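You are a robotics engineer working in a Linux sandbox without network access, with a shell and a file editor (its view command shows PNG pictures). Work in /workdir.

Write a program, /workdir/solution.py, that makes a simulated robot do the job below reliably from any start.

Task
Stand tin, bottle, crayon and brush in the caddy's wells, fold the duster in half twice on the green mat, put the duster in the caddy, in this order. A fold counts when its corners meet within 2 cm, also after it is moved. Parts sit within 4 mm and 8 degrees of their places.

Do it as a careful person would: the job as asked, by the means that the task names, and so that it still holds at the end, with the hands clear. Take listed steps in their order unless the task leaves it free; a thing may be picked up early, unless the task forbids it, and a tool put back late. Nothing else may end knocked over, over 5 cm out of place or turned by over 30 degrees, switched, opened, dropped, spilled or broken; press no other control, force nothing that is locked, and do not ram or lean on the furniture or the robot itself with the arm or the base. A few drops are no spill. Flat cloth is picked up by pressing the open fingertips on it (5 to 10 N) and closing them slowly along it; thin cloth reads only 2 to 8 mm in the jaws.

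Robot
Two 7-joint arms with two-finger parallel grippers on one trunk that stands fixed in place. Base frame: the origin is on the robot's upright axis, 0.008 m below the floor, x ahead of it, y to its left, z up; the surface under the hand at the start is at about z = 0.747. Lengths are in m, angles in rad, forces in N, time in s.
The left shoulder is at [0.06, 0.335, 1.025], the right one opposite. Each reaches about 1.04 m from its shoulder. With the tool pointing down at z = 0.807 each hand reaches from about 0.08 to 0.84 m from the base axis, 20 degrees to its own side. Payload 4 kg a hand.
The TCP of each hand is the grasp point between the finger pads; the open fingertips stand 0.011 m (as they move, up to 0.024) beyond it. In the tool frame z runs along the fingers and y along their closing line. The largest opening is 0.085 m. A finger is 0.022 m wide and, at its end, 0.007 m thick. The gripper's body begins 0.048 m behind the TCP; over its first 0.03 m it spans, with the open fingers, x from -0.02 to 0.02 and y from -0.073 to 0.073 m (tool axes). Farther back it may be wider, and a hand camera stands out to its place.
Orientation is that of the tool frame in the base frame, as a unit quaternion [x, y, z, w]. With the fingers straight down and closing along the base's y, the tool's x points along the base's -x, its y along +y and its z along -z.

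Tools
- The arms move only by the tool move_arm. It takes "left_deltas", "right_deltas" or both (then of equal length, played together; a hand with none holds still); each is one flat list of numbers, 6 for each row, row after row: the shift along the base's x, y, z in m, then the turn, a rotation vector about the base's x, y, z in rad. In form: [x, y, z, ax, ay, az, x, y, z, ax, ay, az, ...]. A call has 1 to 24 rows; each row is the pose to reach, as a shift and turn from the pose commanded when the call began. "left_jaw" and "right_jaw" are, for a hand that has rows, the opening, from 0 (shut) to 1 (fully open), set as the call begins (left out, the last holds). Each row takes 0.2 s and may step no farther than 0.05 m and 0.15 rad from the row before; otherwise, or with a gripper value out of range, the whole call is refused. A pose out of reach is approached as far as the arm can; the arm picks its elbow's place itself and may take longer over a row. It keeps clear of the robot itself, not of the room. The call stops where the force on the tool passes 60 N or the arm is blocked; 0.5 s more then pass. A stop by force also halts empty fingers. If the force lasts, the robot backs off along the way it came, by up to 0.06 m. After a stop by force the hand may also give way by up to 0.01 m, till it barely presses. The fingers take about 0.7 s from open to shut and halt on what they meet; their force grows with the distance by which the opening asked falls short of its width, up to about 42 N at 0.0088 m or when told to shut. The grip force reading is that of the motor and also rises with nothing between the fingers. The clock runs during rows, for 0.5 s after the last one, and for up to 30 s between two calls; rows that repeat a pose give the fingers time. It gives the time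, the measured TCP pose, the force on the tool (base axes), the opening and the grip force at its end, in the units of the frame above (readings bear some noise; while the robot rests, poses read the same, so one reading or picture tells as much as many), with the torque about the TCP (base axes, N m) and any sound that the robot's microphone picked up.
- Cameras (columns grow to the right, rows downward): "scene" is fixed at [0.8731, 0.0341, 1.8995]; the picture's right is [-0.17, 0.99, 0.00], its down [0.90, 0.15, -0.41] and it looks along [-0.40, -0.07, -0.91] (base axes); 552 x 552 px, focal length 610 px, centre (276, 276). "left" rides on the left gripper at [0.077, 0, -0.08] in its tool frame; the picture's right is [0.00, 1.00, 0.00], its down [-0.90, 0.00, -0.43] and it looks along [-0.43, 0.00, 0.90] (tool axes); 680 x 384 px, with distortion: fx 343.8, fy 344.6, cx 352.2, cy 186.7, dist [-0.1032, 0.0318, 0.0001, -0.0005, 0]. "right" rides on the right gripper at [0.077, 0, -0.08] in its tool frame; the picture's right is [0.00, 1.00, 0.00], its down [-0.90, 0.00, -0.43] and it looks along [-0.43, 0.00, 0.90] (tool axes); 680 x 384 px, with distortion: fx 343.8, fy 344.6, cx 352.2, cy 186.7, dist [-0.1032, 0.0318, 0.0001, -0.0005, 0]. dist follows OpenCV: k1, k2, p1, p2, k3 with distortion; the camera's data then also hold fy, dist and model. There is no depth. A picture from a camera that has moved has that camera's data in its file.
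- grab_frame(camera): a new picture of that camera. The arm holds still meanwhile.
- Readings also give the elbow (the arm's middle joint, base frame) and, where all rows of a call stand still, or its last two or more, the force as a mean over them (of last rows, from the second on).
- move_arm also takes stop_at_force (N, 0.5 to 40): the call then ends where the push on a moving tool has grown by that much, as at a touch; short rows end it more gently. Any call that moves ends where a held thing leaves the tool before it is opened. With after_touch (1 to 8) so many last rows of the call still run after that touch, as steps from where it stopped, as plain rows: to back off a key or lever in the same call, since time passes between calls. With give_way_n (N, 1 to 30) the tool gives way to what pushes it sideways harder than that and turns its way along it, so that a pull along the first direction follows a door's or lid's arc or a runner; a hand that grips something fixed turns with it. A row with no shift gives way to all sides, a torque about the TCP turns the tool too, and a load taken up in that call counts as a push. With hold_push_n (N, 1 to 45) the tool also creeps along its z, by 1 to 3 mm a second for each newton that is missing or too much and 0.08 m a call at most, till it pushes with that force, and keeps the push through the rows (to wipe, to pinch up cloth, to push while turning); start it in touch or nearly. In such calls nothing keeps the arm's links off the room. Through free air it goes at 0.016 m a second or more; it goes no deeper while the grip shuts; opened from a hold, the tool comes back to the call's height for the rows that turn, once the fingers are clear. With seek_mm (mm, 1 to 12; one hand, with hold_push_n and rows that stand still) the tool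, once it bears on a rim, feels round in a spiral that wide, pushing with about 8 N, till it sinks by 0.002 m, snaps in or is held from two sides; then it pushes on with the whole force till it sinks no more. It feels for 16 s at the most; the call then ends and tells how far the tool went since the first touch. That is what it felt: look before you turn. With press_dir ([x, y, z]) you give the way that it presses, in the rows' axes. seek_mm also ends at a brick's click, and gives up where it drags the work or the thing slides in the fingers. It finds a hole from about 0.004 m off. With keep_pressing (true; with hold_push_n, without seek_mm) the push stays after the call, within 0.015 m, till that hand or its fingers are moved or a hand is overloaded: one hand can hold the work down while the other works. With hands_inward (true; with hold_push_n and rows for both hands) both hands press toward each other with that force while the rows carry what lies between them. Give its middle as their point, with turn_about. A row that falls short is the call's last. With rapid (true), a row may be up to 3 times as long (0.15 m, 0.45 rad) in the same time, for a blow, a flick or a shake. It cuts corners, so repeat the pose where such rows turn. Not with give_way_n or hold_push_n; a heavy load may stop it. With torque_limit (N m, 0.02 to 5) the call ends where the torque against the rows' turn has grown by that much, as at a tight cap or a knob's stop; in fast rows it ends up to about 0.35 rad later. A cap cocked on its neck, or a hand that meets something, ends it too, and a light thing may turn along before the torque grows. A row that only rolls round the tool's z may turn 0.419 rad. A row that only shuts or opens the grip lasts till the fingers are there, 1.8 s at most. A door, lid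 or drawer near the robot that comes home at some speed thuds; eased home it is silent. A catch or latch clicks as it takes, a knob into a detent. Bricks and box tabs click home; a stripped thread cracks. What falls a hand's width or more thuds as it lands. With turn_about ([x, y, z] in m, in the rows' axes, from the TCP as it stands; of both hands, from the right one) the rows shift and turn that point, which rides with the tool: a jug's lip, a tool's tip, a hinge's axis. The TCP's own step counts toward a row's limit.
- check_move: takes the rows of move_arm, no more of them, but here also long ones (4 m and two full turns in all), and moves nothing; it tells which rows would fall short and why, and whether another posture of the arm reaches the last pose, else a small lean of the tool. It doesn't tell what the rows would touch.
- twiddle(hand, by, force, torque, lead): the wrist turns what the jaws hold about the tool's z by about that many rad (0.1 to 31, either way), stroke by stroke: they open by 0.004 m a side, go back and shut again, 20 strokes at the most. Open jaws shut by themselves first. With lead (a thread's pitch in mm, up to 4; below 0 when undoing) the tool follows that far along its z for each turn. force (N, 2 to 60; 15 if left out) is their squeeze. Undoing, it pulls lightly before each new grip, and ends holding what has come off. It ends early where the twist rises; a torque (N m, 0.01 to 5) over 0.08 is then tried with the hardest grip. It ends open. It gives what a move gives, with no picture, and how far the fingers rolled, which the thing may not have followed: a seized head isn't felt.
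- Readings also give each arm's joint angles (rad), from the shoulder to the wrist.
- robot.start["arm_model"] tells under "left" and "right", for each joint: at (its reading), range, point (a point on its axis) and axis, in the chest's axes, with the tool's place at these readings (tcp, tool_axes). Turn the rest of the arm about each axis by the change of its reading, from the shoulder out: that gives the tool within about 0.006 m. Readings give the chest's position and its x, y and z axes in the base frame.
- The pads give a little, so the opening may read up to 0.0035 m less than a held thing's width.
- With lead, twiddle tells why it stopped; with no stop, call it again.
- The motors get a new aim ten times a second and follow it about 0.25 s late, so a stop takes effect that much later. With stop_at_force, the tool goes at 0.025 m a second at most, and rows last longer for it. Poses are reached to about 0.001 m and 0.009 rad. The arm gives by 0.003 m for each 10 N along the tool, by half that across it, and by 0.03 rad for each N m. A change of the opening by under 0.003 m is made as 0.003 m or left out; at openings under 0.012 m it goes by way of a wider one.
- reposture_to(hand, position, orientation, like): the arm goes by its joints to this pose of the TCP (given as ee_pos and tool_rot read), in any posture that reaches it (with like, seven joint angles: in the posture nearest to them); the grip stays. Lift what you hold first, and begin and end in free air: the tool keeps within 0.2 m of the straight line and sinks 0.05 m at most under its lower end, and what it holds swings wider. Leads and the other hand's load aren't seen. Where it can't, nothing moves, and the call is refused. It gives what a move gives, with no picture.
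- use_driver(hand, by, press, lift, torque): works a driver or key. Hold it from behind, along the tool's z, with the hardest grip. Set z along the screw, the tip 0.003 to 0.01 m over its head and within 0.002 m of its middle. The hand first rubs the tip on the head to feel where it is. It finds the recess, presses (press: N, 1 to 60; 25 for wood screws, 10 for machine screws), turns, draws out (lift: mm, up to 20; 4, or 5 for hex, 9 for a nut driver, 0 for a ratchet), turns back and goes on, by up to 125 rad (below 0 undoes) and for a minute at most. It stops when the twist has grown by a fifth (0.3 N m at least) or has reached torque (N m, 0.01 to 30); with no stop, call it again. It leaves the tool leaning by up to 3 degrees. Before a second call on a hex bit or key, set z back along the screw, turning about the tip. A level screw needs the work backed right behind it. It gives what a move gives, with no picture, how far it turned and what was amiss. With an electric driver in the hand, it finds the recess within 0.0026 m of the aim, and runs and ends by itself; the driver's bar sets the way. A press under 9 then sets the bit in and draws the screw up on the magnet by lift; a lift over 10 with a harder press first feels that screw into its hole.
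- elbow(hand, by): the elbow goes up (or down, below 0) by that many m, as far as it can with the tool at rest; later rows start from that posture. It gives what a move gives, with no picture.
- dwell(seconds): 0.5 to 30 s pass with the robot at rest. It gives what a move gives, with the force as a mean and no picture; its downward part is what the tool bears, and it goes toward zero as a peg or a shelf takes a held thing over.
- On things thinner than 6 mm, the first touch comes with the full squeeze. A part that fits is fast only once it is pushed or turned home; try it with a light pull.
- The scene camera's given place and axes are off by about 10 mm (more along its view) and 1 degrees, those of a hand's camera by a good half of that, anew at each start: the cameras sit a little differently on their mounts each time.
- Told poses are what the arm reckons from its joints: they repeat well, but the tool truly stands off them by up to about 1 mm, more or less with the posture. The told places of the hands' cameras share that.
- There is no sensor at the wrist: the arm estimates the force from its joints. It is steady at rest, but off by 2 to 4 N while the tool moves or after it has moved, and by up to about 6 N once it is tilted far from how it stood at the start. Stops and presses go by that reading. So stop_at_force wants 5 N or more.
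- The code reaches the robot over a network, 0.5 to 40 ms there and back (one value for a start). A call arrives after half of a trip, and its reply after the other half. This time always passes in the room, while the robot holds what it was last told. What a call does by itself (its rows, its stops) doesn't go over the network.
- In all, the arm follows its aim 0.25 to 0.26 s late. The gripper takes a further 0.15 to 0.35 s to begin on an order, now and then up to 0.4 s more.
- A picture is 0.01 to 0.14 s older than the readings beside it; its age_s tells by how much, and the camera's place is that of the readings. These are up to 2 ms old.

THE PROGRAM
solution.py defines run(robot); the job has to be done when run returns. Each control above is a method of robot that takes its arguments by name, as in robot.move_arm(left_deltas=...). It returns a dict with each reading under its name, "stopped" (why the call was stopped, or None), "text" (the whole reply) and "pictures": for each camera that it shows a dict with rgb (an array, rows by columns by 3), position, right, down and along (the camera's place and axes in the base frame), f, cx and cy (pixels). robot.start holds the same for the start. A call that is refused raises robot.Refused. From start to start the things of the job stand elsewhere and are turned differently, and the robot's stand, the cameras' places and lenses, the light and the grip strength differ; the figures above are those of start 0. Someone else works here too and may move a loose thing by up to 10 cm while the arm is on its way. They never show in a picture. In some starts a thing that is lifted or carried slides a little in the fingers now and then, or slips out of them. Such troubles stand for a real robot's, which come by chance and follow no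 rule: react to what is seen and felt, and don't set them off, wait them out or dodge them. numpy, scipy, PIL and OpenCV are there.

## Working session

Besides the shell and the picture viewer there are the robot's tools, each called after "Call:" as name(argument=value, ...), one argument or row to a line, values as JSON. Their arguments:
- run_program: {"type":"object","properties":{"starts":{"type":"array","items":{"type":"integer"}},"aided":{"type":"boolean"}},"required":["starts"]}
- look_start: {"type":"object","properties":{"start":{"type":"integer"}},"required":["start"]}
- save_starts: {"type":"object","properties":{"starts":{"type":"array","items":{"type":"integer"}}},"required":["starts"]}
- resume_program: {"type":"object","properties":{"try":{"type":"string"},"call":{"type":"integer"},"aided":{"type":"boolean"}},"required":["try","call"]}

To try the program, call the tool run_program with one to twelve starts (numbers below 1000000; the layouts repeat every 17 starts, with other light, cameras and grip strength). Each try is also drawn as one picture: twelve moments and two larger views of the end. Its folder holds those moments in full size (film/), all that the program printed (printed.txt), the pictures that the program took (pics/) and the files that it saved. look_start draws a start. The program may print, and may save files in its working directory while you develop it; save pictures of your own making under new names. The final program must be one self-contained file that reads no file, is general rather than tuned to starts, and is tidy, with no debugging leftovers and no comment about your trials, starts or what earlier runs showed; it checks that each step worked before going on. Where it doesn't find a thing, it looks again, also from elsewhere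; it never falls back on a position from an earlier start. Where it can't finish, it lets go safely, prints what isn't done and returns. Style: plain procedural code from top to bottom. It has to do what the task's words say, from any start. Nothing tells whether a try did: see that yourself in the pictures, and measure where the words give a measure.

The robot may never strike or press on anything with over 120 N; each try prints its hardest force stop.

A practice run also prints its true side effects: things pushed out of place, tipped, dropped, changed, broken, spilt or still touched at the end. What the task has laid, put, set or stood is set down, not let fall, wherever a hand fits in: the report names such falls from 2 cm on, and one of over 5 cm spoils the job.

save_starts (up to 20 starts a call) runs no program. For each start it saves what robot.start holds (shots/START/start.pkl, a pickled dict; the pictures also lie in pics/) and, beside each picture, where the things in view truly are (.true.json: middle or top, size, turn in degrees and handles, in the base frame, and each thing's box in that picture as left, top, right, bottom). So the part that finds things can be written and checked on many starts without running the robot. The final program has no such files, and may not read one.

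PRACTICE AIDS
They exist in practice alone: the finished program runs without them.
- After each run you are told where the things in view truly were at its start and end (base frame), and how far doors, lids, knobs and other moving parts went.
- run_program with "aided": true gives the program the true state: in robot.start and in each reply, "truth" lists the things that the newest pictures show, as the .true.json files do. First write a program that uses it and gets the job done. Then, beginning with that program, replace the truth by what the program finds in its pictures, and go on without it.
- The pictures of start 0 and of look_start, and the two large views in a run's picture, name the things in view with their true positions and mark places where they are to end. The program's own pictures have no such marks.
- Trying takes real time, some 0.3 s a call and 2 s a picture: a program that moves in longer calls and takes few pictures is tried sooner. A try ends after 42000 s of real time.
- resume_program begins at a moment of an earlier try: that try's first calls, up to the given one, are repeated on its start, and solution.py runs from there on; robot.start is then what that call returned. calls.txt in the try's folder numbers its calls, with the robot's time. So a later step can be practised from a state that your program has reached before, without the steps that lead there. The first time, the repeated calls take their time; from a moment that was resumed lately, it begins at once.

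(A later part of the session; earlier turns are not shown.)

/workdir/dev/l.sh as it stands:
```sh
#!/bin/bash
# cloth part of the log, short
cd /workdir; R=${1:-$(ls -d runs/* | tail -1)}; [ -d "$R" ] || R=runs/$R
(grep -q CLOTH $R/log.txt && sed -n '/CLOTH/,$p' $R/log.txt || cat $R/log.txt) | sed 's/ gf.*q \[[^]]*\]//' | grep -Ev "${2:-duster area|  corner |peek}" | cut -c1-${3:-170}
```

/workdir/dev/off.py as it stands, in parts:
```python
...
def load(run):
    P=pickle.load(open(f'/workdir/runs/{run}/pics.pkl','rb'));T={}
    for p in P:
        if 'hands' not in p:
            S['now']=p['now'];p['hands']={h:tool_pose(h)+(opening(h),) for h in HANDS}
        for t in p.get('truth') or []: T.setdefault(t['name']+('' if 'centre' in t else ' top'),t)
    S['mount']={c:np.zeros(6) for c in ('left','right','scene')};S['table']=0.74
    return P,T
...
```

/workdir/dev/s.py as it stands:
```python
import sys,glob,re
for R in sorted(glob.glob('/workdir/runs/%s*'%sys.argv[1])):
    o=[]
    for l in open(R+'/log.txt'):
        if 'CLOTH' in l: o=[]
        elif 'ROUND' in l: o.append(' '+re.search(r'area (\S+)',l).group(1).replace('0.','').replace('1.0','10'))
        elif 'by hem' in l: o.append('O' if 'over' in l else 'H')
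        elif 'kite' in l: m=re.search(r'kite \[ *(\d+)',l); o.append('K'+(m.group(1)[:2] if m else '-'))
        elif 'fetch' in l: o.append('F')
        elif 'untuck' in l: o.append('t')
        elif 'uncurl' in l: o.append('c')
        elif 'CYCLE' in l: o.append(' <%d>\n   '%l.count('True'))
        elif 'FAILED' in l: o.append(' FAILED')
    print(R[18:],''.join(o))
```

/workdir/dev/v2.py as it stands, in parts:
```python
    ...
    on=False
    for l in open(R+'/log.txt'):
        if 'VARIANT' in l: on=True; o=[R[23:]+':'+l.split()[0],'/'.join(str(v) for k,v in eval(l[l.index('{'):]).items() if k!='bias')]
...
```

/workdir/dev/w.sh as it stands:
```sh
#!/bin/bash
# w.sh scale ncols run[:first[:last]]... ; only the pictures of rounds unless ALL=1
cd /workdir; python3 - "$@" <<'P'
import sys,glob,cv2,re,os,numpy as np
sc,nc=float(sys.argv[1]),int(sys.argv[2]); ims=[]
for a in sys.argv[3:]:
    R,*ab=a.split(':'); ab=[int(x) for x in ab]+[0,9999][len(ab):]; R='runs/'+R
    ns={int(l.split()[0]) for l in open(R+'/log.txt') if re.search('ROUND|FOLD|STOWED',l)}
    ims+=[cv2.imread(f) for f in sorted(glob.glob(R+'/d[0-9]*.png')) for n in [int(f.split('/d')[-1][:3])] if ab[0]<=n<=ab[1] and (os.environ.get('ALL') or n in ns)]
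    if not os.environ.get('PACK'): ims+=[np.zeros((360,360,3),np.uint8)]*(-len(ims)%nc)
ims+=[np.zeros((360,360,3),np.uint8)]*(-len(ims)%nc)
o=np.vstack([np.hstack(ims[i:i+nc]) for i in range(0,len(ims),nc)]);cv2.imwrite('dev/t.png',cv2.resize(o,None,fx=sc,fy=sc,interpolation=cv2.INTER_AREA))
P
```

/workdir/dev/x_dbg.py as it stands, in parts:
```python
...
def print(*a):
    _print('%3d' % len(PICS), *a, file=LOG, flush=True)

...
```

View /workdir/start0/pics/000_scene.png

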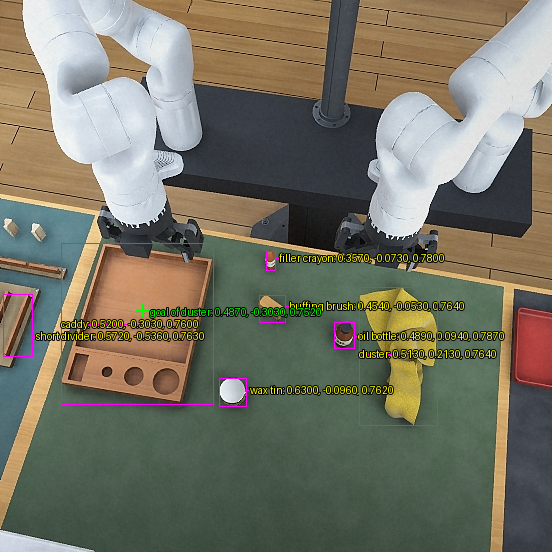

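```bash
cd /workdir && python3 dev/s.py 051; python3 dev/v2.py 051; PACK=1 dev/w.sh 0.5 10 051_start100 051_start101; python3 - <<'P'
import json,glob
f=sorted(glob.glob('shots/0/pics/*scene*.true.json'))
print(f); d=json.load(open(f[0])); 
for t in (d if isinstance(d,list) else d.get('things',d)):
    if 'dust' in t['name'] or 'mat' in t['name']: print(t)
P
```

```text
start100  24ttK- 36H 32 34K33 29H 28F 39H 34ttK- 47ttK37 43H 50ttK- 37H 78H 90 95 93 90O 72H 84 92c 92 95c 95 98 <3>
    22F 32K34 53ttK- 43tK39 54ttK- 32H 37H 62H 62H 69H 69H 39K41 50H 81 86H 89 94ct 96 96ct 96H 95 98t 99 99t 100O 94 98t 99 99t 99O 86 84t 85O 28H 27ttK- 39K31 36F 27K- 31K- 31K34 FAILED
start101  19ttK- 43K34 31K- 32 32H 35F 25tK39 57H 71H 92 98c 94 97c 94H 40H 46tK34 41H 65H 82 96 98 97 98 <2>
    24F 26K31 32K37 44tK40 46H 62H 87 96 98 99 98H 95 98 98 <2>
   
start102  23K40 42 42H 37 39H 65H 92 99c 97 100 <3>
    19F 25K30 38K41 55K34 47H 50K37 47H 36F 29ttK36 41H 50H 87 97c 97 99cc 97H 93 99 <3>
   
start103  24K40 49H 48H 74H 94 99 <3>
    21F 23ttK- 32H 39K- 28K- 27K34 34ttK39 49H 73K41 59H 74K42 50F 36F 33K38 38ttK- 38K36 34K33 31F 21K36 40ttK- 45tK39 49K33 41K39 63H 67H 89 97t 96 98ct 97O 83 82cct 82O 81 80t 83 82t 82O 82 78H FAILED
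start104  22K42 49H 60H 91 92cc 92O 79H 93 97cc 96 97cc 94H 93 98ct 97 97O 86 94c 91 96 97 <3>
    22F 30H 30H 30K38 29K35 44H 65H 84 93c 90 96ct 96 98ct 96O 33K- 27K34 30H 63H 73H 77H 84 63K42 51F 27K41 56ttK- 54ttK- 57ttK- 55H 63H 79H 79H 24ttK- 34ttK- 37F 28ttK- 34H 43K32 34K32 27K40 44ttK- FAILED
start105  17K36 39H 77H 87 91tt 95 95t 95H 93 96c 96 96O 94 98cc 95O 81 83 80H 93 97c 94 96c 95H 94 89ct 91H 90 95c 93 96c 93H 94 97c 94H 93 97 <3>
    21F 26K37 64H 84 71tK38 43H 78H 86 91cc 88 92c 92 93H 83 97ct 97 98ct 97O 77H 82 85t 87 88ct 87O 71H 71K40 47H 29F 24K- 26ttK- 34K33 46K34 49ttK- 53K33 58H 74H 68ttK- 43K37 52K41 48F FAILED
start106  22K41 47H 64H 87 98 <3>
    16F 22K- 31H 35tK32 38H 46H 77H 89 95 96 95H 92 97 <2>
    26K- 24K- 19K- 21K- 21F 32H 29K- 28ttK42 38tK41 49H 69H 75H 92 98t 99 100t 99O 88 90t 94 97t 98 98O 81 85tt 85 81O 67H 82 88t 88 88O 82 80H 92 98t 98 98O 84 84ct FAILED
start107  23ttK- 34H 59H 87 96t 98 <3>
    20F 36 35K40 37ttK- 45H 45H 45K40 44H 56H 90 99t 99 99O 83 83c 82O 77H 80 89 86 88H 84 86 86 86H 95 98 <3>
   
start108  23K32 32H 45K41 55H 77H 95 98c 94O 32K- 30K- 38H 55K38 49H 54ttK- 60K38 55 55 55H 57F 24K37 50H 56H 59H 62H 62K39 48H 48F 27ttK36 41H 48H 40ttK- 52K38 53H 66H 88 68ttK- 46K- 22K27 28K38 39H FAILED
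start109  24K41 56H 95 100c 97 101c 97H 96 100c 95H 98 100c 96 100 <3>
    24F 24K31 37ttK32 40H 37K28 35K31 38K38 52H 58H 58H 58K41 57H 85 80t 86O 85 78H 91 98 <1>
   
start110  25K42 58H 69H 81 87cct 89 89ct 87F 25ttK- 44K42 48K- 20F 23tK41 57H 89 94cc 94 98cc 96 98H 93 100tt 100 99O 83 85t 85 81O 73H 79 79 79F 25ttK- 31 31H 33K30 31F 35ttK- 37H 43ttK- FAILED
start111  FAILED
100:109 left/P44/T/0.014/0.028/N p15,15 F1 [159 323] [13, 13] !stop p24 p15 [15, 23] [9, 15] F2 [162 162] a257 21(9,20,10) p33 SQ 29(12,16,24) !stop p40 HE 33(19,2,27) ST [155 158] a217 44(16,44,1) <3>
101:102 right/T/T/0.022/0.016/ p20,20 F1 [157 321] [8, 11] !stop p24 p27 [28, 45] [16, 29] F2 [147 162] a229 36(28,24,14) !stop p27 HE 253(228,111,28) ST [257 155] a241 263(236,124,7) <2>
101:159 right/P22/N/0.022/0.016/ p20,20 F1 [158 317] [3, 4] !stop p32 !stop p96 [15, 42] [14, 39] F2 [172 162] a250 40(19,40,15) p27 HE 299(260,167,27) ST [314 156] a367 295(268,161,18) <2>
102:69 right/N/P22/0.014/0.028/P22 p20,20 F1 [162 324] [4, 35] !stop p32 p24 [5, 47] [5, 27] F2 [163 163] a259 19(12,15,12) p32 SQ 33(12,10,31) p32 HE 32(6,3,32) ST [147 159] a195 30(5,9,30) <3>
102:141 right/P22/N/0.022/0.028/N p16,16 F1 [161 325] [8, 11] p32 !stop p24 [3, 20] [3, 41] F2 [164 162] a249 26(22,25,1) p32 SQ 24(18,19,13) p40 HE 27(24,3,12) ST [158 156] a191 32(31,13,10) <3>
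103:59 right/T/T/0.014/0.016/ p20,20 F1 [16  321] [3, 4] p20 p24 [4, 30] [4, 29] F2 [163 171] a256 44(15,44,4) p24 HE 43(35,0,35) ST [144 162] a208 48(46,15,6) <3>
104:90 right/P22/T/0.022/0.028/ p20,20 F1 [158 316] [3, 11] p37 p37 [9, 22] [10, 33] F2 [171 163] a250 38(23,34,10) p27 HE 20(20,2,4) ST [147 164] a220 38(27,27,4) <3>
105:112 right/P22/T/0.022/0.016/ p19,19 F1 [157 322] [7, 10] p30 p22 [16, 27] [15, 35] F2 [16  159] a247 26(17,24,9) !stop p22 HE 33(21,26,15) ST [148 162] a206 53(21,49,6) <3>
106:49 right/N/P44/0.022/0.028/N p21,21 F1 [161 317] [3, 5] !stop p29 !stop !stop p32 [2, 15] [1, 29] F2 [16  165] a251 28(25,24,1) p25 SQ 27(17,21,5) !short p32 HE 26(24,1,10) ST [147 134] a165 31(25,19,8) <3>
106:103 right/N/T/0.014/0.028/ p21,21 F1 [159 318] [8, 14] !stop p29 !stop p15 [5, 34] [5, 40] F2 [165 17 ] a258 41(16,40,7) <2>
107:53 right/P22/P22/0.014/0.016/N p16,16 F1 [161 32 ] [5, 7] !stop p28 !stop p16 [9, 21] [9, 26] F2 [163 162] a249 26(13,23,8) p32 SQ 14(13,8,6) !stop p28 HE 13(13,2,7) ST [155 146] a201 15(11,10,7) <3>
107:138 left/N/P22/0.014/0.028/N p16,16 F1 [161 323] [11, 13] !stop p21 p21 [8, 46] [8, 35] F2 [172 163] a258 39(21,38,3) p21 SQ 31(19,25,9) p32 HE 29(27,1,12) ST [154 149] a207 30(29,12,10) <3>
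109:68 left/N/T/0.022/0.028/ p20,20 F1 [159 32 ] [2, 5] !stop p24 !stop p20 [12, 22] [13, 29] F2 [167 161] a252 26(11,26,7) p36 HE 26(25,2,23) ST [153 169] a235 41(36,41,8) <3>
109:143 left/T/P44/0.022/0.028/ p20,20 F1 [159 318] [5, 16] p24 !stop p88 [2, 37] [2, 62] F2 [186 16 ] a257 62(26,62,6) <1>
['shots/0/pics/000_scene.true.json']
{'name': 'duster', 'centre': [0.513, 0.213, 0.764], 'corners': [[0.362, 0.199, 0.759], [0.391, 0.116, 0.748], [0.615, 0.186, 0.775], [0.633, 0.247, 0.749]], 'top_z': 0.802, 'own_corners': [[0.633, 0.247, 0.749], [0.535, 0.224, 0.748], [0.391, 0.116, 0.748], [0.512, 0.274, 0.748]], 'lies_open': 0.25, 'box': [359, 287, 437, 425]}
{'name': 'green mat', 'top': [0.649, -0.023, 0.747], 'size': [0.84, 0.676], 'yaw': 89.0}
```

View /workdir/dev/t.png

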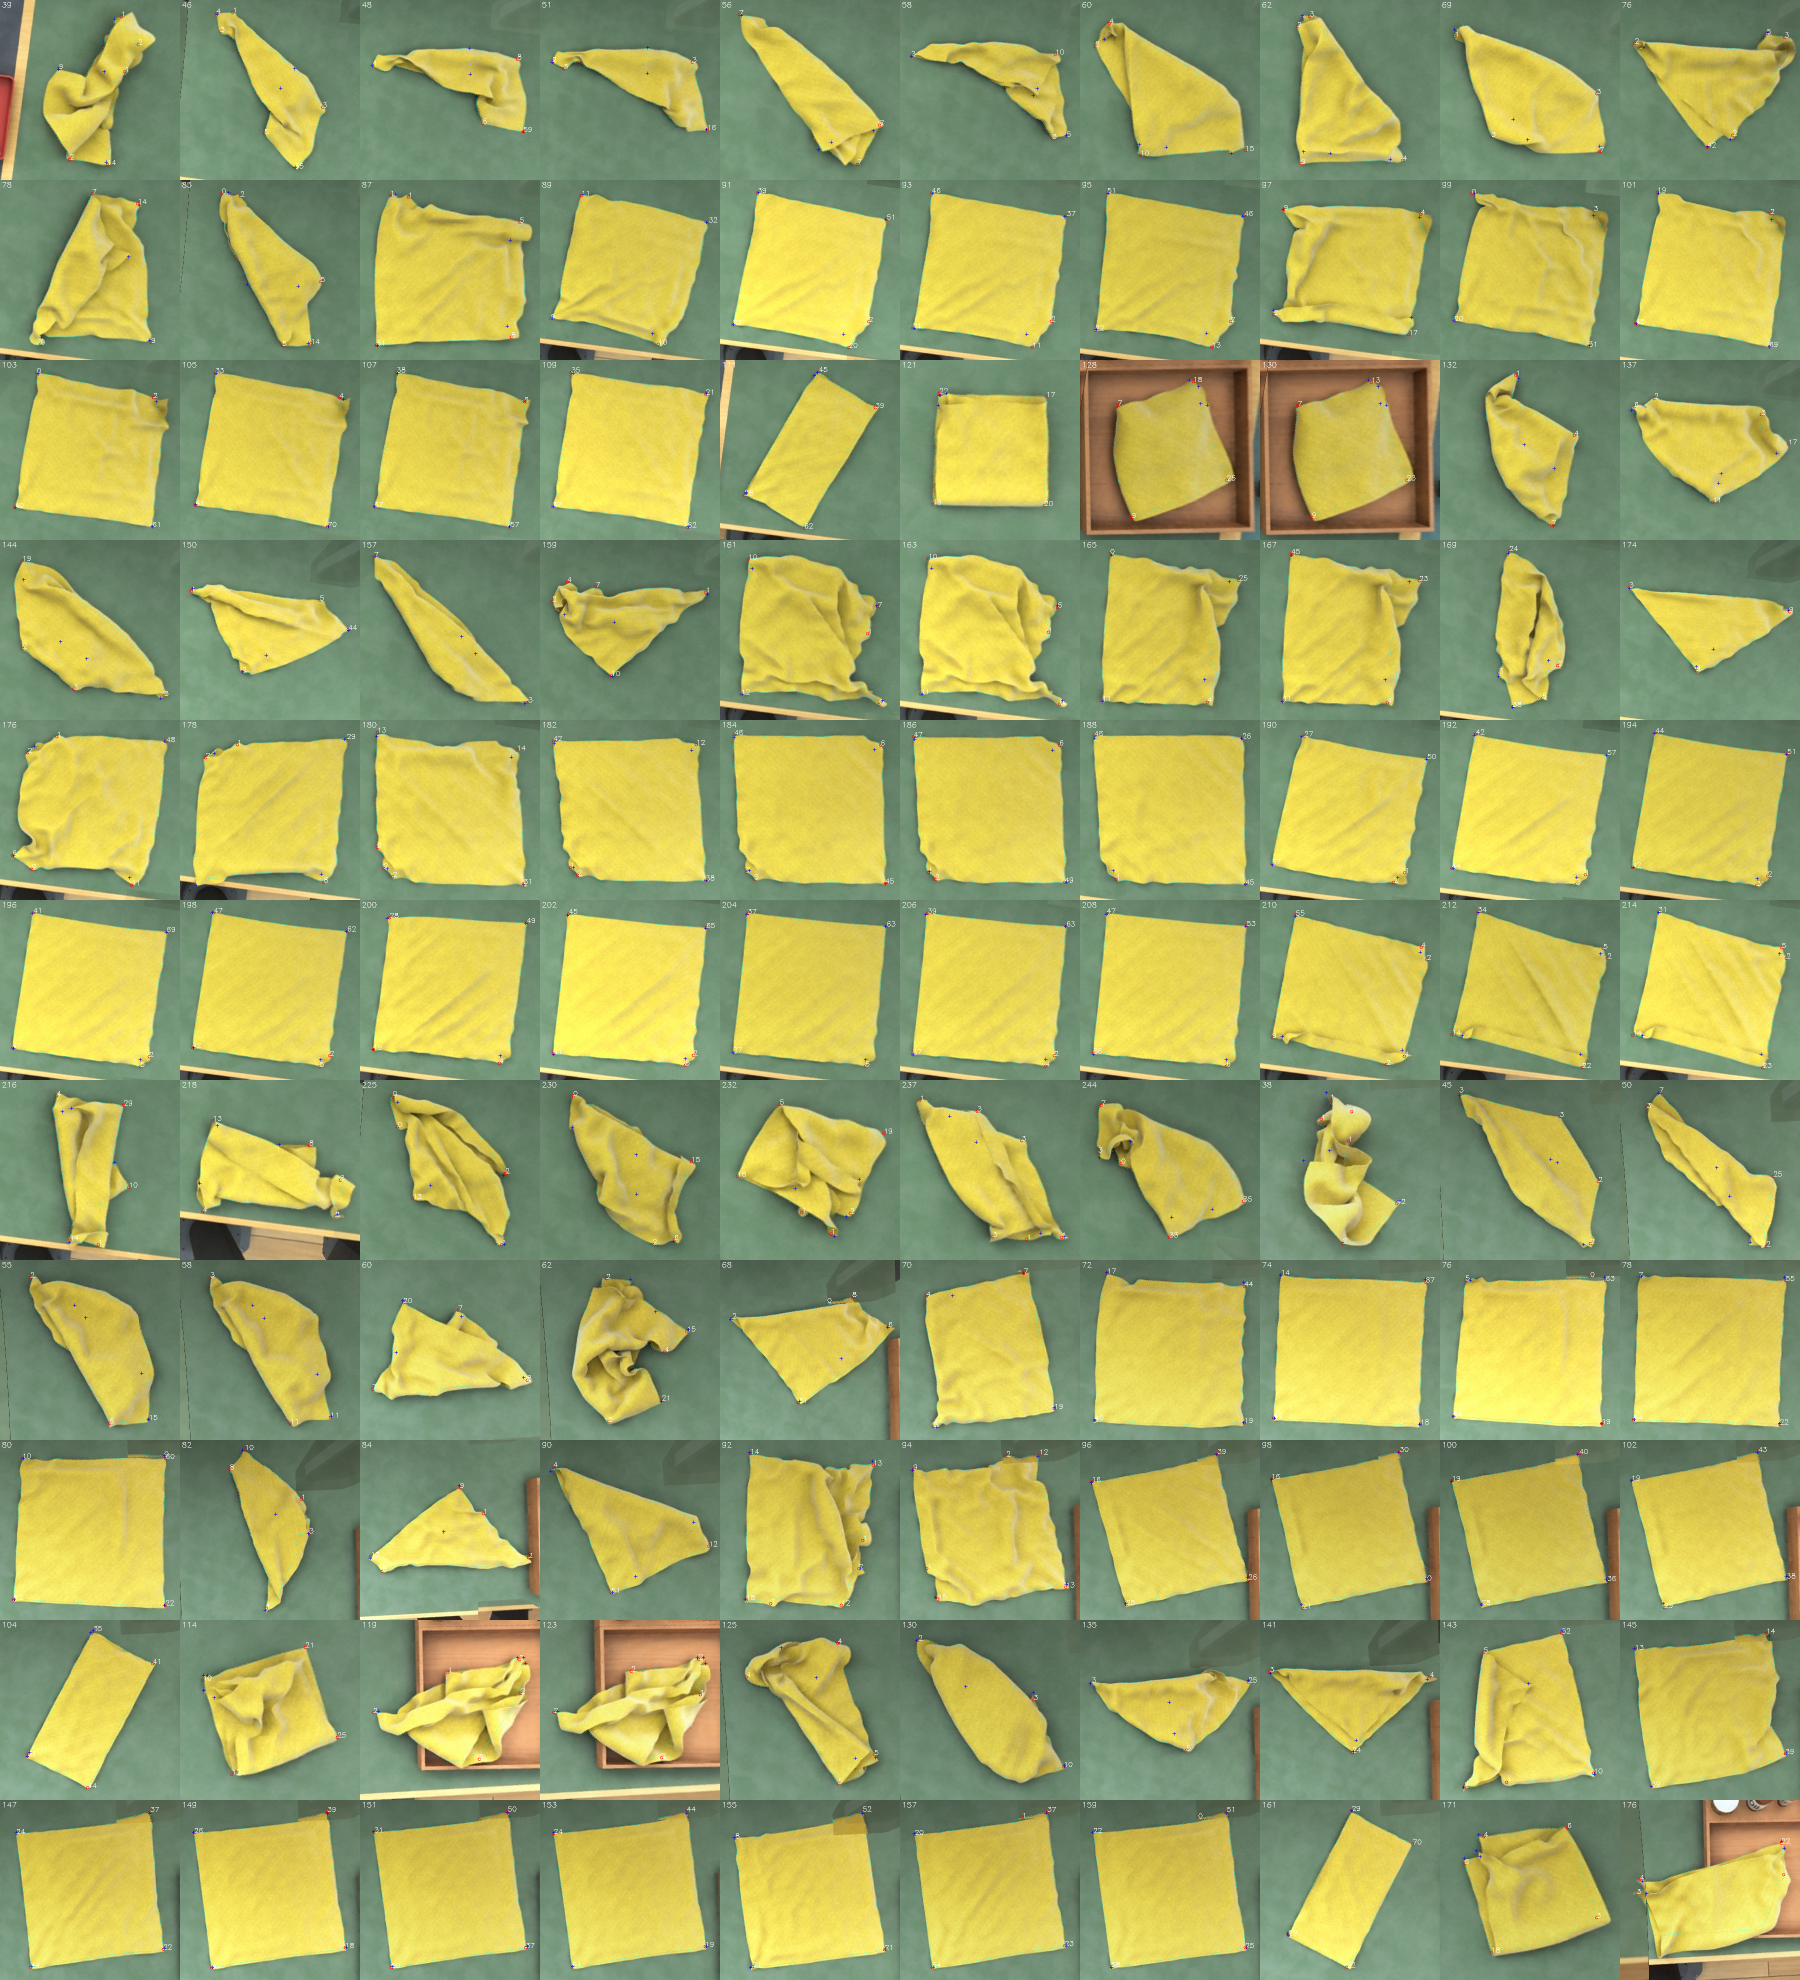

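```bash
cd /workdir && for r in $(ls runs | grep -v "^051"); do grep -H -E "FOLD|STOWED" runs/$r/log.txt 2>/dev/null | sed 's/runs\///; s/\/log.txt//; s/area//' | cut -c1-130; done | tail -70; python3 - <<'P'
import json,glob
for s in range(17):
    f=sorted(glob.glob('shots/%d/pics/*scene*.true.json'%s))
    if not f: continue
    d=json.load(open(f[0])); d=d if isinstance(d,list) else d.get('things',d)
    g={t['name']:t for t in d}
    print(s,[ (k, t.get('centre') or t.get('top'), t.get('yaw')) for k,t in g.items() if k in('caddy','green mat') ], g['duster']['centre'][:2], g['duster']['lies_open'])
P
```

```text
027_start0: 11 FOLD1 [0.163 0.327]  0.510 gaps [19, 14, 314, 315, 327, 302] z [ 6. 10.  1.  3.]
027_start0: 14 FOLD2 [0.17  0.175]  0.257 gaps [35, 18, 11, 31, 46, 11] z [1. 1. 3. 7.]
027_start0: 18 STOWED [0.148 0.182] gaps [36, 25, 11, 25, 46, 20] z [ 6.  6. 10. 12.]
031_start14: 62 FOLD1 [0.16  0.321]  0.503 gaps [10, 6, 315, 316, 320, 312] z [3. 7. 4. 1.]
031_start14: 65 FOLD2 [0.158 0.165]  0.250 gaps [9, 11, 9, 3, 10, 12] z [1. 1. 4. 1.]
031_start14: 70 STOWED [0.155 0.171] gaps [3, 14, 26, 19, 29, 17] z [6. 6. 8. 6.]
031_start15: 82 FOLD1 [0.16 0.32]  0.506 gaps [7, 13, 313, 311, 316, 307] z [15. 11.  1.  9.]
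031_start15: 85 FOLD2 [0.175 0.176]  0.264 gaps [34, 20, 31, 40, 52, 13] z [ 1.  1. 14. 12.]
031_start15: 90 STOWED [0.158 0.171] gaps [20, 18, 21, 36, 29, 19] z [ 6.  7. 24. 20.]
031_start2: 51 FOLD1 [0.161 0.318]  0.502 gaps [3, 3, 315, 316, 318, 313] z [2. 1. 1. 1.]
031_start2: 54 FOLD2 [0.171 0.176]  0.252 gaps [79, 23, 15, 67, 64, 28] z [3. 2. 1. 1.]
031_start2: 59 STOWED [0.164 0.169] gaps [101, 19, 81, 37, 21, 66] z [6. 7. 8. 6.]
031_start4: 51 FOLD1 [0.162 0.325]  0.519 gaps [10, 3, 308, 316, 319, 306] z [3. 1. 6. 6.]
031_start4: 54 FOLD2 [0.175 0.242]  0.304 gaps [99, 147, 166, 22, 170, 94] z [1. 1. 6. 1.]
031_start4: 59 STOWED [0.163 0.189] gaps [112, 124, 66, 29, 148, 83] z [ 6. 13. 18.  7.]
034_start2:  5 FOLD1 [0.157 0.318]  0.495 gaps [5, 1, 313, 317, 318, 312] z [2. 1. 1. 1.]
034_start2:  9 FOLD2 [0.174 0.178]  0.269 gaps [12, 11, 37, 38, 49, 26] z [1. 3. 5. 2.]
034_start2: 15 STOWED [0.155 0.171] gaps [33, 4, 30, 52, 55, 26] z [ 6. 11. 11. 10.]
035_start4:  5 FOLD1 [0.161 0.324]  0.509 gaps [10, 8, 310, 316, 320, 306] z [2. 1. 6. 6.]
035_start4:  9 FOLD2 [0.182 0.168]  0.270 gaps [34, 38, 25, 31, 19, 60] z [ 4. 14.  1.  1.]
035_start4: 15 STOWED [0.18 0.2 ] gaps [23, 21, 84, 114, 102, 99] z [ 9. 11. 31. 33.]
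038_start2:  4 FOLD1 [0.155 0.323]  0.486 gaps [13, 10, 315, 317, 325, 306] z [1. 1. 3. 1.]
039_start2:  4 FOLD1 [0.153 0.322]  0.482 gaps [14, 9, 311, 315, 322, 304] z [1. 1. 4. 1.]
039_start2: 14 FOLD2 [0.167 0.149]  0.193 gaps [17, 3, 8, 22, 23, 7] z [ 1.  3. 10. 10.]
039_start2: 18 STOWED [0.268 0.143] gaps [277, 5, 13, 283, 285, 16] z [ 1.  6. 10. 11.]
044_start2:  4 FOLD1 [0.158 0.318]  0.499 gaps [4, 3, 314, 315, 318, 311] z [2. 1. 1. 1.]
045_start2:  4 FOLD1 [0.158 0.32 ]  0.500 gaps [5, 5, 314, 315, 320, 309] z [2. 1. 1. 1.]
045_start2: 15 FOLD2 [0.165 0.16 ]  0.256 gaps [12, 2, 21, 14, 12, 23] z [1. 3. 2. 3.]
045_start2: 20 STOWED [0.137 0.16 ] gaps [11, 8, 17, 3, 8, 15] z [17. 13. 13. 18.]
046_start2:  4 FOLD1 [0.158 0.325]  0.492 gaps [10, 10, 315, 316, 325, 306] z [2. 1. 3. 1.]
046_start2: 14 FOLD2 [0.157 0.16 ]  0.239 gaps [7, 2, 14, 23, 21, 15] z [1. 4. 5. 6.]
046_start2: 19 STOWED [0.146 0.162] gaps [2, 6, 16, 16, 17, 14] z [ 9. 10. 14. 13.]
047_start4:  4 FOLD1 [0.162 0.323]  0.516 gaps [9, 5, 311, 316, 319, 307] z [3. 1. 6. 6.]
047_start4: 14 FOLD2 [0.187 0.177]  0.283 gaps [22, 81, 45, 40, 42, 42] z [5. 1. 1. 1.]
048_start14:  4 FOLD1 [0.159 0.32 ]  0.495 gaps [6, 5, 315, 316, 319, 312] z [3. 7. 5. 1.]
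048_start14: 14 FOLD2 [0.163 0.162]  0.236 gaps [16, 11, 14, 25, 24, 17] z [12.  3.  3. 13.]
048_start14: 19 STOWED [0.155 0.145] gaps [16, 14, 15, 20, 18, 6] z [26. 29. 15. 28.]
049_start12: 18 FOLD1 [0.16  0.322]  0.505 gaps [306, 310, 18, 8, 317, 298] z [9. 8. 8. 9.]
049_start12: 28 FOLD2 [0.162 0.157]  0.226 gaps [22, 16, 5, 11, 26, 12] z [18.  2.  1. 10.]
049_start12: 33 STOWED [0.137 0.134]  0.145 gaps [25, 10, 8, 17, 28, 9] z [32.  8.  9. 17.] 0.084
0 [('caddy', [0.487, -0.303, 0.752], 90.0), ('green mat', [0.649, -0.023, 0.747], 89.0)] [0.513, 0.213] 0.25
1 [('caddy', [0.499, -0.259, 0.753], 98.0), ('green mat', [0.618, 0.039, 0.748], 96.0)] [0.501, 0.246] 0.25
2 [('caddy', [0.592, -0.279, 0.742], 100.0), ('green mat', [0.706, 0.01, 0.737], 99.0)] [0.52, 0.252] 0.26
3 [('caddy', [0.539, -0.256, 0.739], 91.0), ('green mat', [0.622, -0.061, 0.734], 88.0)] [0.537, 0.18] 0.2
4 [('caddy', [0.776, -0.208, 0.748], -86.0), ('green mat', [0.686, 0.054, 0.743], 102.0)] [0.47, 0.297] 0.25
5 [('caddy', [0.659, -0.327, 0.74], 72.0), ('green mat', [0.73, -0.123, 0.735], 88.0)] [0.574, 0.148] 0.25
6 [('caddy', [0.527, -0.392, 0.749], 86.0), ('green mat', [0.725, -0.088, 0.744], 87.0)] [0.602, 0.101] 0.24
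7 [('caddy', [0.543, -0.442, 0.738], 70.0), ('green mat', [0.654, -0.172, 0.733], 77.0)] [0.603, 0.074] 0.25
8 [('caddy', [0.503, -0.235, 0.751], 91.0), ('green mat', [0.682, 0.086, 0.746], 93.0)] [0.57, 0.241] 0.26
9 [('caddy', [0.618, -0.251, 0.74], 97.0), ('green mat', [0.693, 0.015, 0.735], 104.0)] [0.494, 0.223] 0.26
10 [('caddy', [0.552, -0.169, 0.752], 97.0), ('green mat', [0.661, 0.054, 0.747], 92.0)] [0.505, 0.291] 0.24
11 [('caddy', [0.708, -0.247, 0.748], 109.0), ('green mat', [0.702, 0.046, 0.743], 99.0)] [0.468, 0.251] 0.28
12 [('caddy', [0.493, -0.072, 0.748], 4.0), ('green mat', [0.607, 0.163, 0.743], 98.0)] [0.473, 0.398] 0.27
13 [('caddy', [0.544, -0.413, 0.736], -105.0), ('green mat', [0.669, -0.101, 0.731], 90.0)] [0.546, 0.145] 0.24
14 [('caddy', [0.686, -0.322, 0.74], 169.0), ('green mat', [0.655, 0.008, 0.735], 87.0)] [0.573, 0.192] 0.19
15 [('caddy', [0.496, -0.423, 0.746], 91.0), ('green mat', [0.687, -0.132, 0.741], 83.0)] [0.596, 0.168] 0.27
16 [('caddy', [0.415, -0.196, 0.752], 91.0), ('green mat', [0.581, 0.129, 0.747], 94.0)] [0.457, 0.343] 0.24
```

```bash
cd /workdir && ls runs/051_start107 | head -20; cat runs/051_start107/printed.txt | tail -5; ls runs/036_start14 | head -30; ls runs/036_start14/*.py runs/031_start14/*.py
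```

```text
calls.txt
d038.png
d039.png
d040.png
d041.png
d042.png
d043.png
d045.png
d047.png
d049.png
d051.png
d053.png
d055.png
d056.png
d057.png
d058.png
d059.png
d060.png
d061.png
d062.png
calls.txt
d002.png
d004.png
d006.png
d009.png
d012.png
d014.png
d017.png
d020.png
d022.png
d025.png
film
film.png
log.txt
moves.txt
pics
pics.pkl
printed.txt
solution.py
runs/031_start14/solution.py
runs/036_start14/solution.py
```

```bash
cd /workdir && cat dev/y3.py dev/y4.py dev/y7.py; for r in 032* 033* 036* 040* 041* 042* 043* 050*; do :; done; for r in $(ls runs | grep -E "^(032|033|036|037|040|041|042|043|050)"); do echo $r; dev/l.sh $r "duster area|  corner " | cut -c1-150 | head -24; done
```

```text
def oc(tag):
    look('scene'); print(tag, [opening(h) for h in HANDS], gaps())
def run(robot):
    resume(robot)
    try:
        work = S['work']; centre = at_height(work, 0)
        sight = see_duster(centre)
        for mode in (0, 1, 0):
            c = tr('duster', 'own_corners').mean(0); mid = bounds(sight, heading(0))[0]
            out = max(diagonals(sight), key=lambda d: d @ (c - mid)); tip = sight['line'][np.argmax(sight['line'] @ out)]
            travel('left', np.array([0.50, 0.38, 0.86]), tool_axes(-np.pi / 2, 1.2), JAW)
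            direction = heading(work[2] - np.pi / 2 + (0.5 if mode else -0.3)); spin = wrap(bearing(direction) - bearing(out))
            if mode == 0: ok = take_cloth({'right': (tip - 0.03 * out, bearing(out))}, spin, 0.08, layers=4)
            else: ok = take_cloth({'right': (tip - 0.018 * out, bearing(out) + np.pi / 2)}, spin, 0.052, layers=4, toward=-out)
            snap('left', fingertips('right'), 0.07)
            shift('right', 0.2 * UP, speed=0.1, wait=3); oc('hanging'); snap('left', fingertips('right') - 0.09 * UP, 0.14)
            park('left')
            lay_out(['right'], spin, centre + 0.08 * direction, direction, 0.19, roll=0.45 * mode)
            oc('laid'); release(['right']); sight = see_duster(centre); oc('end')
    except RuntimeError as e:
        print('FAILED', e); _print('FAILED', e)
    finally:
        save()


def run(robot):
    resume(robot)
    try:
        centre = at_height(S["work"], 0)
        sight = see_duster(centre)
        middle, crease, size = bounds(sight, -heading(bearing(centre + [0.2, 0, 0]) + 0.9))
        along, direction = -crease, -heading(bearing(centre + [0.2, 0, 0]))
        spin = wrap(bearing(direction) - np.pi / 2 - bearing(along))
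        ridges = {hand: (middle + (size[0] / 2 - 0.024) * out, bearing(out)) for hand, out in zip(HANDS, (along, -along))}
        take_cloth(ridges, spin, 0.05, APART, layers=2)
        def oc(tag, pic=False):
            peek() if pic else look('scene')
            f = fingertips('left'); a = unit(f - fingertips('right'))
            print(tag, mm(local([f[0], f[1], bearing(a) + np.pi / 2], tr('duster', 'own_corners'))).tolist())
        oc('pinch')
        grips = {hand: (fingertips(hand), bearing(tool_pose(hand)[1][:, 0])) for hand in HANDS}
        mid = np.mean([s for s, _ in grips.values()], 0)
        def to(gone, height, rolled=0.0, speed=0.1, turned=1.0, wait=0):
            move(speed=speed, wait=wait, **{h: [reaching_pose(h, centre + gone * direction + turn(turned * spin * UP) @ (grips[h][0] - mid), height,
                 turn(rolled * np.cross(UP, direction)) @ tool_axes(grips[h][1] + turned * spin, APART))] for h in HANDS})
        to(0, 0.18, turned=0); oc('up')
        to(-0.2, 0.18, wait=3); oc('hang')
        for g, h, r in ((-0.14, 0.135, 0), (-0.08, 0.11, 0), (-0.02, 0.065, 0.2), (0.04, 0.02, 0.45), (0.06, 0.01, 0.45), (0.12, 0.01, 0.45)):
            to(g, h, r); oc('%d %d' % (1000 * g, 1000 * h), g > 0.05)
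        to(0.02, 0.18); to(-0.2, 0.18, wait=3); oc('hang')
        for g, h, r in ((-0.15, 0.135, 0), (0.0, 0.065, 0.2), (0.1, 0.01, 0.45)):
            to(g, h, r, 0.22)
        oc('fast', True)
        release(HANDS); see_duster(centre); print(gaps())
    except RuntimeError as e:
        print('FAILED', e); _print('FAILED', e)
    finally:
        save()


def trial(hand, edge, out, roll, force, width, still):
    spot = edge - (width / 2 - 0.004) * out
    axes = pinch_axes(hand, spot, bearing(out) + np.pi / 2)
    if axes is None: return
    axes = turn(roll * np.cross(UP, out)) @ axes
    travel(hand, *reaching_pose(hand, spot, 0.11, axes), width)
    for height, speed in ((0.03, 0.15), (0.0035, 0.05)):
        go(hand, *tip_pose(spot, height, axes, width), width, speed=speed)
    place = tool_pose(hand)[0]; log = []
    for step in [width] + list(np.arange(width - 0.005, 0.012, -0.005)) * still + [0.0]:
        go(hand, np.r_[place[:2], tool_pose(hand)[0][2]] - still * (width - step) / 2 * out, axes, step, wait=5 if step in (width, 0.0) else 1, **dict(PRESS, hold_push_n=force))
        log.append((round(S['now'][hand + '_ft_force'][2]), round(1000 * float(tool_pose(hand)[0][2] - tip_reach(opening(hand)) - S['table']), 1), round(float(np.array(S['now'][hand + '_wrist_torque']) @ np.cross(UP, out)), 2)))
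    shift(hand, 0.04 * UP - 0.02 * out, speed=0.08, wait=1)
    snap(hand, fingertips(hand), 0.06); print(roll, force, width, still, '->', opening(hand), log[0], log[-1])
    shift(hand, -0.033 * UP + 0.03 * out, speed=0.08); release([hand], 0.02 * out)
def run(robot):
    resume(robot)
    try:
        centre = at_height(S["work"], 0)
        sight = see_duster(centre)
        middle, crease, size = bounds(sight, -heading(bearing(centre + [0.2, 0, 0]) + 0.9))
        end = np.cross(UP, crease)
        T = TRIALS[int(S['work'][0] < 0.545)]
        for k, s in enumerate((-1, 1)):
            park('right'); line = sight['line']; line = line[np.abs((line - middle) @ crease + 0.02) < 0.012]
            trial('left', line[np.argmax(line @ (s * end))], s * end, *T[k])
        for s, a in zip((0.11, 0.035, -0.04, -0.115), T[2:]):
            sight = see_duster(centre); park('right')
            line = sight['line']; edge = line[np.argmin(np.abs((line - middle) @ end - s) + ((line - middle) @ crease > -0.02))]
            trial('left', edge, -crease, *a)
    except RuntimeError as e:
        print('FAILED', e); _print('FAILED', e)
    finally:
        save()
def sketch(*a): pass
TRIALS = [[(0.05, 12, 0.036, 0), (0.09, 12, 0.036, 0), (0.05, 12, 0.036, 1), (0.09, 12, 0.036, 1), (0.09, 20, 0.026, 0), (0.04, 20, 0.026, 0)]] * 2
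032_start2
033_start4
036_start14
  2    pinched {'right': ([0.588, 0.148], 0.0045)}
  3    at pinch gaps [4, 13, 4, 8, 6, 12] z [28. 24. 23. 36.]
  5 hanging [0.0851, 0.0045] gaps [4, 14, 4, 9, 6, 12] z [227. 224. 222. 236.]
  7 laid [0.0851, 0.004] gaps [5, 15, 10, 9, 7, 13] z [24. 20. 21. 33.]
 10 end [0.0851, 0.0851] gaps [5, 8, 10, 1, 8, 5] z [18. 15. 11. 18.]
 10    pinched {'right': ([0.495, 0.015], 0.0032)}
 11    at pinch gaps [36, 11, 37, 6, 6, 38] z [13.  1. 13. 17.]
 13 hanging [0.0851, 0.0032] gaps [235, 12, 233, 6, 6, 239] z [213.   1. 213. 217.]
 15 laid [0.0851, 0.0032] gaps [212, 11, 209, 5, 6, 216] z [11.  1. 11. 14.]
 18 end [0.0851, 0.0851] gaps [223, 18, 224, 7, 12, 229] z [1. 1. 1. 1.]
 18    pinched {'right': ([0.551, 0.029], 0.0035)}
 19    at pinch gaps [188, 36, 188, 13, 32, 186] z [12.  1. 34.  1.]
 21 hanging [0.0851, 0.0035] gaps [209, 33, 229, 13, 30, 198] z [212.   8. 233. 202.]
 23 laid [0.0851, 0.0035] gaps [204, 35, 220, 9, 31, 204] z [10.  2. 30.  1.]
 26 end [0.0851, 0.0851] gaps [196, 23, 217, 10, 25, 202] z [ 9.  2. 12.  1.]
037_start2
  2    pinched {'left': ([0.591, 0.101], 0.0021), 'right': ([0.531, 0.01], 0.0033)}
  3    at pinch gaps [9, 16, 301, 281, 296, 287] z [2. 1. 1. 1.]
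  4 pinch [[141, -20, 2], [148, -13, 1], [-153, 13, 1], [-139, 4, 1]]
  5 up [[11, -20, 38], [13, 26, 13], [-10, 64, 10], [-6, 15, 51]]
  6 hang [[9, -16, 39], [5, 34, 15], [-25, 37, 17], [-19, 1, 49]]
  7 -140 135 [[-1, -19, 1], [-39, 28, 1], [-56, 32, 1], [-26, 3, 2]]
  8 -80 110 [[-55, -15, 1], [-86, 36, 1], [-99, 40, 5], [-77, 5, 1]]
  9 -20 65 [[-103, -18, 1], [-136, 36, 1], [-145, 41, 9], [-117, 2, 1]]
 10 40 20 [[-134, -17, 1], [-166, 39, 2], [-169, 45, 10], [-138, 4, 1]]
 11   peek [0.0021, 0.0033] gaps [64, 52, 9, 23, 71, 45] z [1. 2. 9. 2.]
 11 60 10 [[-140, -19, 1], [-171, 38, 2], [-174, 44, 9], [-140, 4, 2]]
 12   peek [0.0021, 0.0033] gaps [64, 52, 9, 23, 71, 45] z [1. 2. 9. 2.]
 12 120 10 [[-138, -19, 1], [-171, 37, 2], [-173, 43, 9], [-139, 4, 2]]
 13 hang [[7, -16, 38], [-4, 39, 13], [-28, 39, 16], [-19, 3, 47]]
 14   peek [0.0021, 0.0033] gaps [72, 51, 7, 27, 74, 48] z [ 1.  3. 10.  1.]
 14 fast [[-138, -20, 1], [-171, 44, 3], [-173, 45, 10], [-140, 7, 1]]
 16 gaps [72, 50, 7, 26, 74, 48] z [ 1.  3. 10.  1.]
040_start2
041_start2
  3 a 0.02 F 7 tilt 0.0 0.0015 gaps [7, 3, 315, 318, 321, 312] z [3. 1. 1. 1.]
  4 gaps [7, 3, 313, 315, 318, 310] z [3. 1. 1. 1.]
  5 a 0.03 F 7 tilt 0.0 0.0015 gaps [74, 4, 313, 269, 273, 309] z [59.  1.  1.  1.]
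  6 gaps [22, 4, 314, 297, 301, 310] z [16.  1.  1.  1.]
  7 a 0.02 F 10 tilt 0 0.0 gaps [21, 4, 312, 295, 300, 307] z [16.  1.  1.  2.]
  8 gaps [21, 4, 312, 295, 300, 307] z [16.  1.  1.  2.]
  9 a 0.03 F 10 tilt 0.08 0.0015 gaps [16, 18, 299, 269, 287, 281] z [11.  1.  1.  2.]
 10 gaps [17, 3, 307, 294, 298, 304] z [15.  1.  1.  2.]
 11 a 0.04 F 10 tilt 0 0.0015 gaps [62, 5, 306, 298, 303, 301] z [56.  1.  1.  2.]
 12 gaps [17, 5, 308, 289, 295, 302] z [12.  1.  1.  2.]
042_start2
  3 0.01 10 0.044 0.008 1 -> 0.0021 gaps [78, 3, 305, 249, 252, 302] z [53.  2.  1.  1.] [(10, 1.6), (11, 1.5)] [(11, 1.4), (10, 1.6)]
  5 0.01 10 0.044 1 0 -> 0.0024 gaps [19, 11, 310, 294, 304, 300] z [2. 1. 2. 1.] [(10, 1.8), (13, 1.6)] [(10, 1.8), (13, 1.6)]
  7 0.01 10 0.044 0.004 1 -> 0.0036 gaps [12, 10, 306, 299, 308, 297] z [ 7.  1. 47. 49.] [(9, 1.3), (12, 1.4)] [(12, 1.3), (10, 1.2)]
  9 0.015 7 0.044 1 0 -> 0.0024 gaps [10, 42, 307, 257, 299, 264] z [7. 1. 4. 1.] [(6, 1.4), (7, 1.6)] [(6, 1.4), (7, 1.6)]
 11 0.015 10 0.058 0.008 0 -> 0.0117 gaps [37, 39, 295, 227, 259, 262] z [1. 1. 3. 1.] [(10, 1.5), (11, 1.4)] [(12, 1.4), (10, 1.4)]
043_start2
  3 0.01 10 0.044 0.004 1 -> 0.0021 gaps [64, 2, 310, 256, 258, 308] z [35.  1.  1.  1.]
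  6 0.01 7 0.044 0.004 0 -> 0.0024 gaps [5, 52, 310, 305, 306, 310] z [ 2.  1.  6. 32.]
  9 0.015 10 0.044 0.0032 0 -> 0.0027 gaps [6, 35, 198, 225, 203, 220] z [ 2.  1.  1. 25.]
 12 0.015 7 0.044 0.004 1 -> 0.0033 gaps [6, 34, 220, 208, 218, 209] z [2. 3. 4. 2.]
 15 0.012 10 0.044 0.004 1 -> 0.0039 gaps [15, 34, 279, 275, 292, 261] z [31. 29.  9.  4.]
050_start2
  3 0.05 12 0.036 0 -> 0.0024 (13, 1.0, -0.41) (12, 1.1, -0.14)
  5   !short [0.671 0.024 0.802] 438.9 left [0.6679, 0.0251, 0.7934] F [1.5, -1.3, 0.7] w 0.0024 
  6 0.05 12 0.036 1 -> 0.0024 (12, 0.5, -0.1) (13, 1.2, -0.02)
  8   !stop 466.6 left [0.6246, 0.0904, 0.7622] F [0.7, 0.0, 2.7] w 0.0159 ['stopped in row 2 (left hand): the held thing left the tool; the commanded
  8   !short [0.615 0.07  0.802] 469.6 left [0.6122, 0.0701, 0.7949] F [1.1, -0.4, 0.4] w 0.0021 
  9 0.09 12 0.036 1 -> 0.0021 (12, 1.1, -0.3) (10, 1.2, 0.25)
 11   !short [0.562 0.125 0.802] 494.5 left [0.5572, 0.1242, 0.7899] F [0.6, -0.8, 0.8] w 0.0015 
 12 0.09 20 0.026 0 -> 0.0015 (21, -0.0, -0.18) (20, 1.1, 0.21)
 14   !short [0.514 0.193 0.802] 519.6 left [0.5124, 0.1933, 0.793] F [1.8, -1.1, 2.1] w 0.0015 
 15 0.04 20 0.026 0 -> 0.0015 (21, 0.5, 0.24) (20, 1.0, 0.12)
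```

```bash
cd /workdir && cat dev/sub.py dev/l.sh dev/y2.py; ls dev/rp; ls -ld --time-style=full-iso runs/04[5-9]* | cut -c30-; python3 - <<'P'
import pickle
s=pickle.load(open('shots/0/start.pkl','rb'))
m=s['arm_model']['left']
print({k:(v if k!='joints' else [j['range'] for j in v]) for k,v in m.items()} if isinstance(m,dict) else m)
P
```

```text
def sub(f,a,b):
    f='/workdir/dev/'+f;s=open(f).read(); assert s.count(a)==1,(f,a[:60],s.count(a)); open(f,'w').write(s.replace(a,b))
def redef(f,name,b):
    import re
    f='/workdir/dev/'+f;s=open(f).read();m=re.search(r'^def %s\(.*?(?=\n\n\n|\n*\Z)'%name,s,re.S|re.M);assert m,name
    t=s[:m.start()]+b.strip('\n')+s[m.end():] if b else s[:m.start()]+s[m.end():].lstrip('\n')
    open(f,'w').write(t)
#!/bin/bash
# cloth part of the log, short
cd /workdir; R=${1:-$(ls -d runs/* | tail -1)}; [ -d "$R" ] || R=runs/$R
(grep -q CLOTH $R/log.txt && sed -n '/CLOTH/,$p' $R/log.txt || cat $R/log.txt) | sed 's/ gf.*q \[[^]]*\]//' | grep -Ev "${2:-duster area|  corner |peek}" | cut -c1-${3:-170}


def run(robot):
    resume(robot)
    try:
        tips = spread_duster(at_height(S["work"], 0))
        half = fold_once(tips)
        quarter = half and fold_again(*half)
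        if quarter:
            check_caddy([0, 0, CADDY_TOP])
            stow_duster(*quarter)
    except RuntimeError as e:
        print('FAILED', e); _print('FAILED', e)
    finally:
        save()
031_start12_45.pkl
031_start13_57.pkl
031_start14_60.pkl
031_start14_65.pkl
031_start2_49.pkl
031_start4_49.pkl
034_start2_5.pkl
035_start4_5.pkl
 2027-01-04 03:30:52.932749588 +0000 runs/045_start2
 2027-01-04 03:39:55.708766370 +0000 runs/046_start2
 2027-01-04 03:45:57.620777560 +0000 runs/047_start4
 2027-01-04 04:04:03.252811127 +0000 runs/048_start14
 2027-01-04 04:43:59.052885202 +0000 runs/049_start12
{'at': [0.06842, 0.39026, -0.63146, 1.48056, 0.23353, 1.34565, 2.42548], 'range': [[-3.05433, 3.05433], [-2.19911, 2.19911], [-3.05433, 3.05433], [0.03491, 2.53073], [-3.05433, 3.05433], [-2.04204, 2.04204], [-3.05433, 3.05433]], 'point': [[0.06, 0.33, -0.1284], [0.0604, 0.3354, 0.0], [0.1406, 0.3362, 0.1946], [0.2167, 0.3259, 0.3906], [0.3662, 0.1877, 0.3456], [0.444, 0.1198, 0.322], [0.4441, 0.1197, 0.1546]], 'axis': [[0.0, 0.0, -1.0], [0.0684, 0.9977, 0.0], [0.3795, -0.026, 0.9248], [0.5998, 0.768, -0.2246], [0.7357, -0.6397, -0.2225], [0.6563, 0.7545, 0.001], [0.0012, 0.0002, -1.0]], 'slides': [False, False, False, False, False, False, False], 'tcp': [0.4443, 0.1197, 0.0125], 'tool_axes': [[-1.0, -0.0001, -0.0012], [-0.0001, 1.0, 0.0002], [0.0012, 0.0002, -1.0]]}
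```

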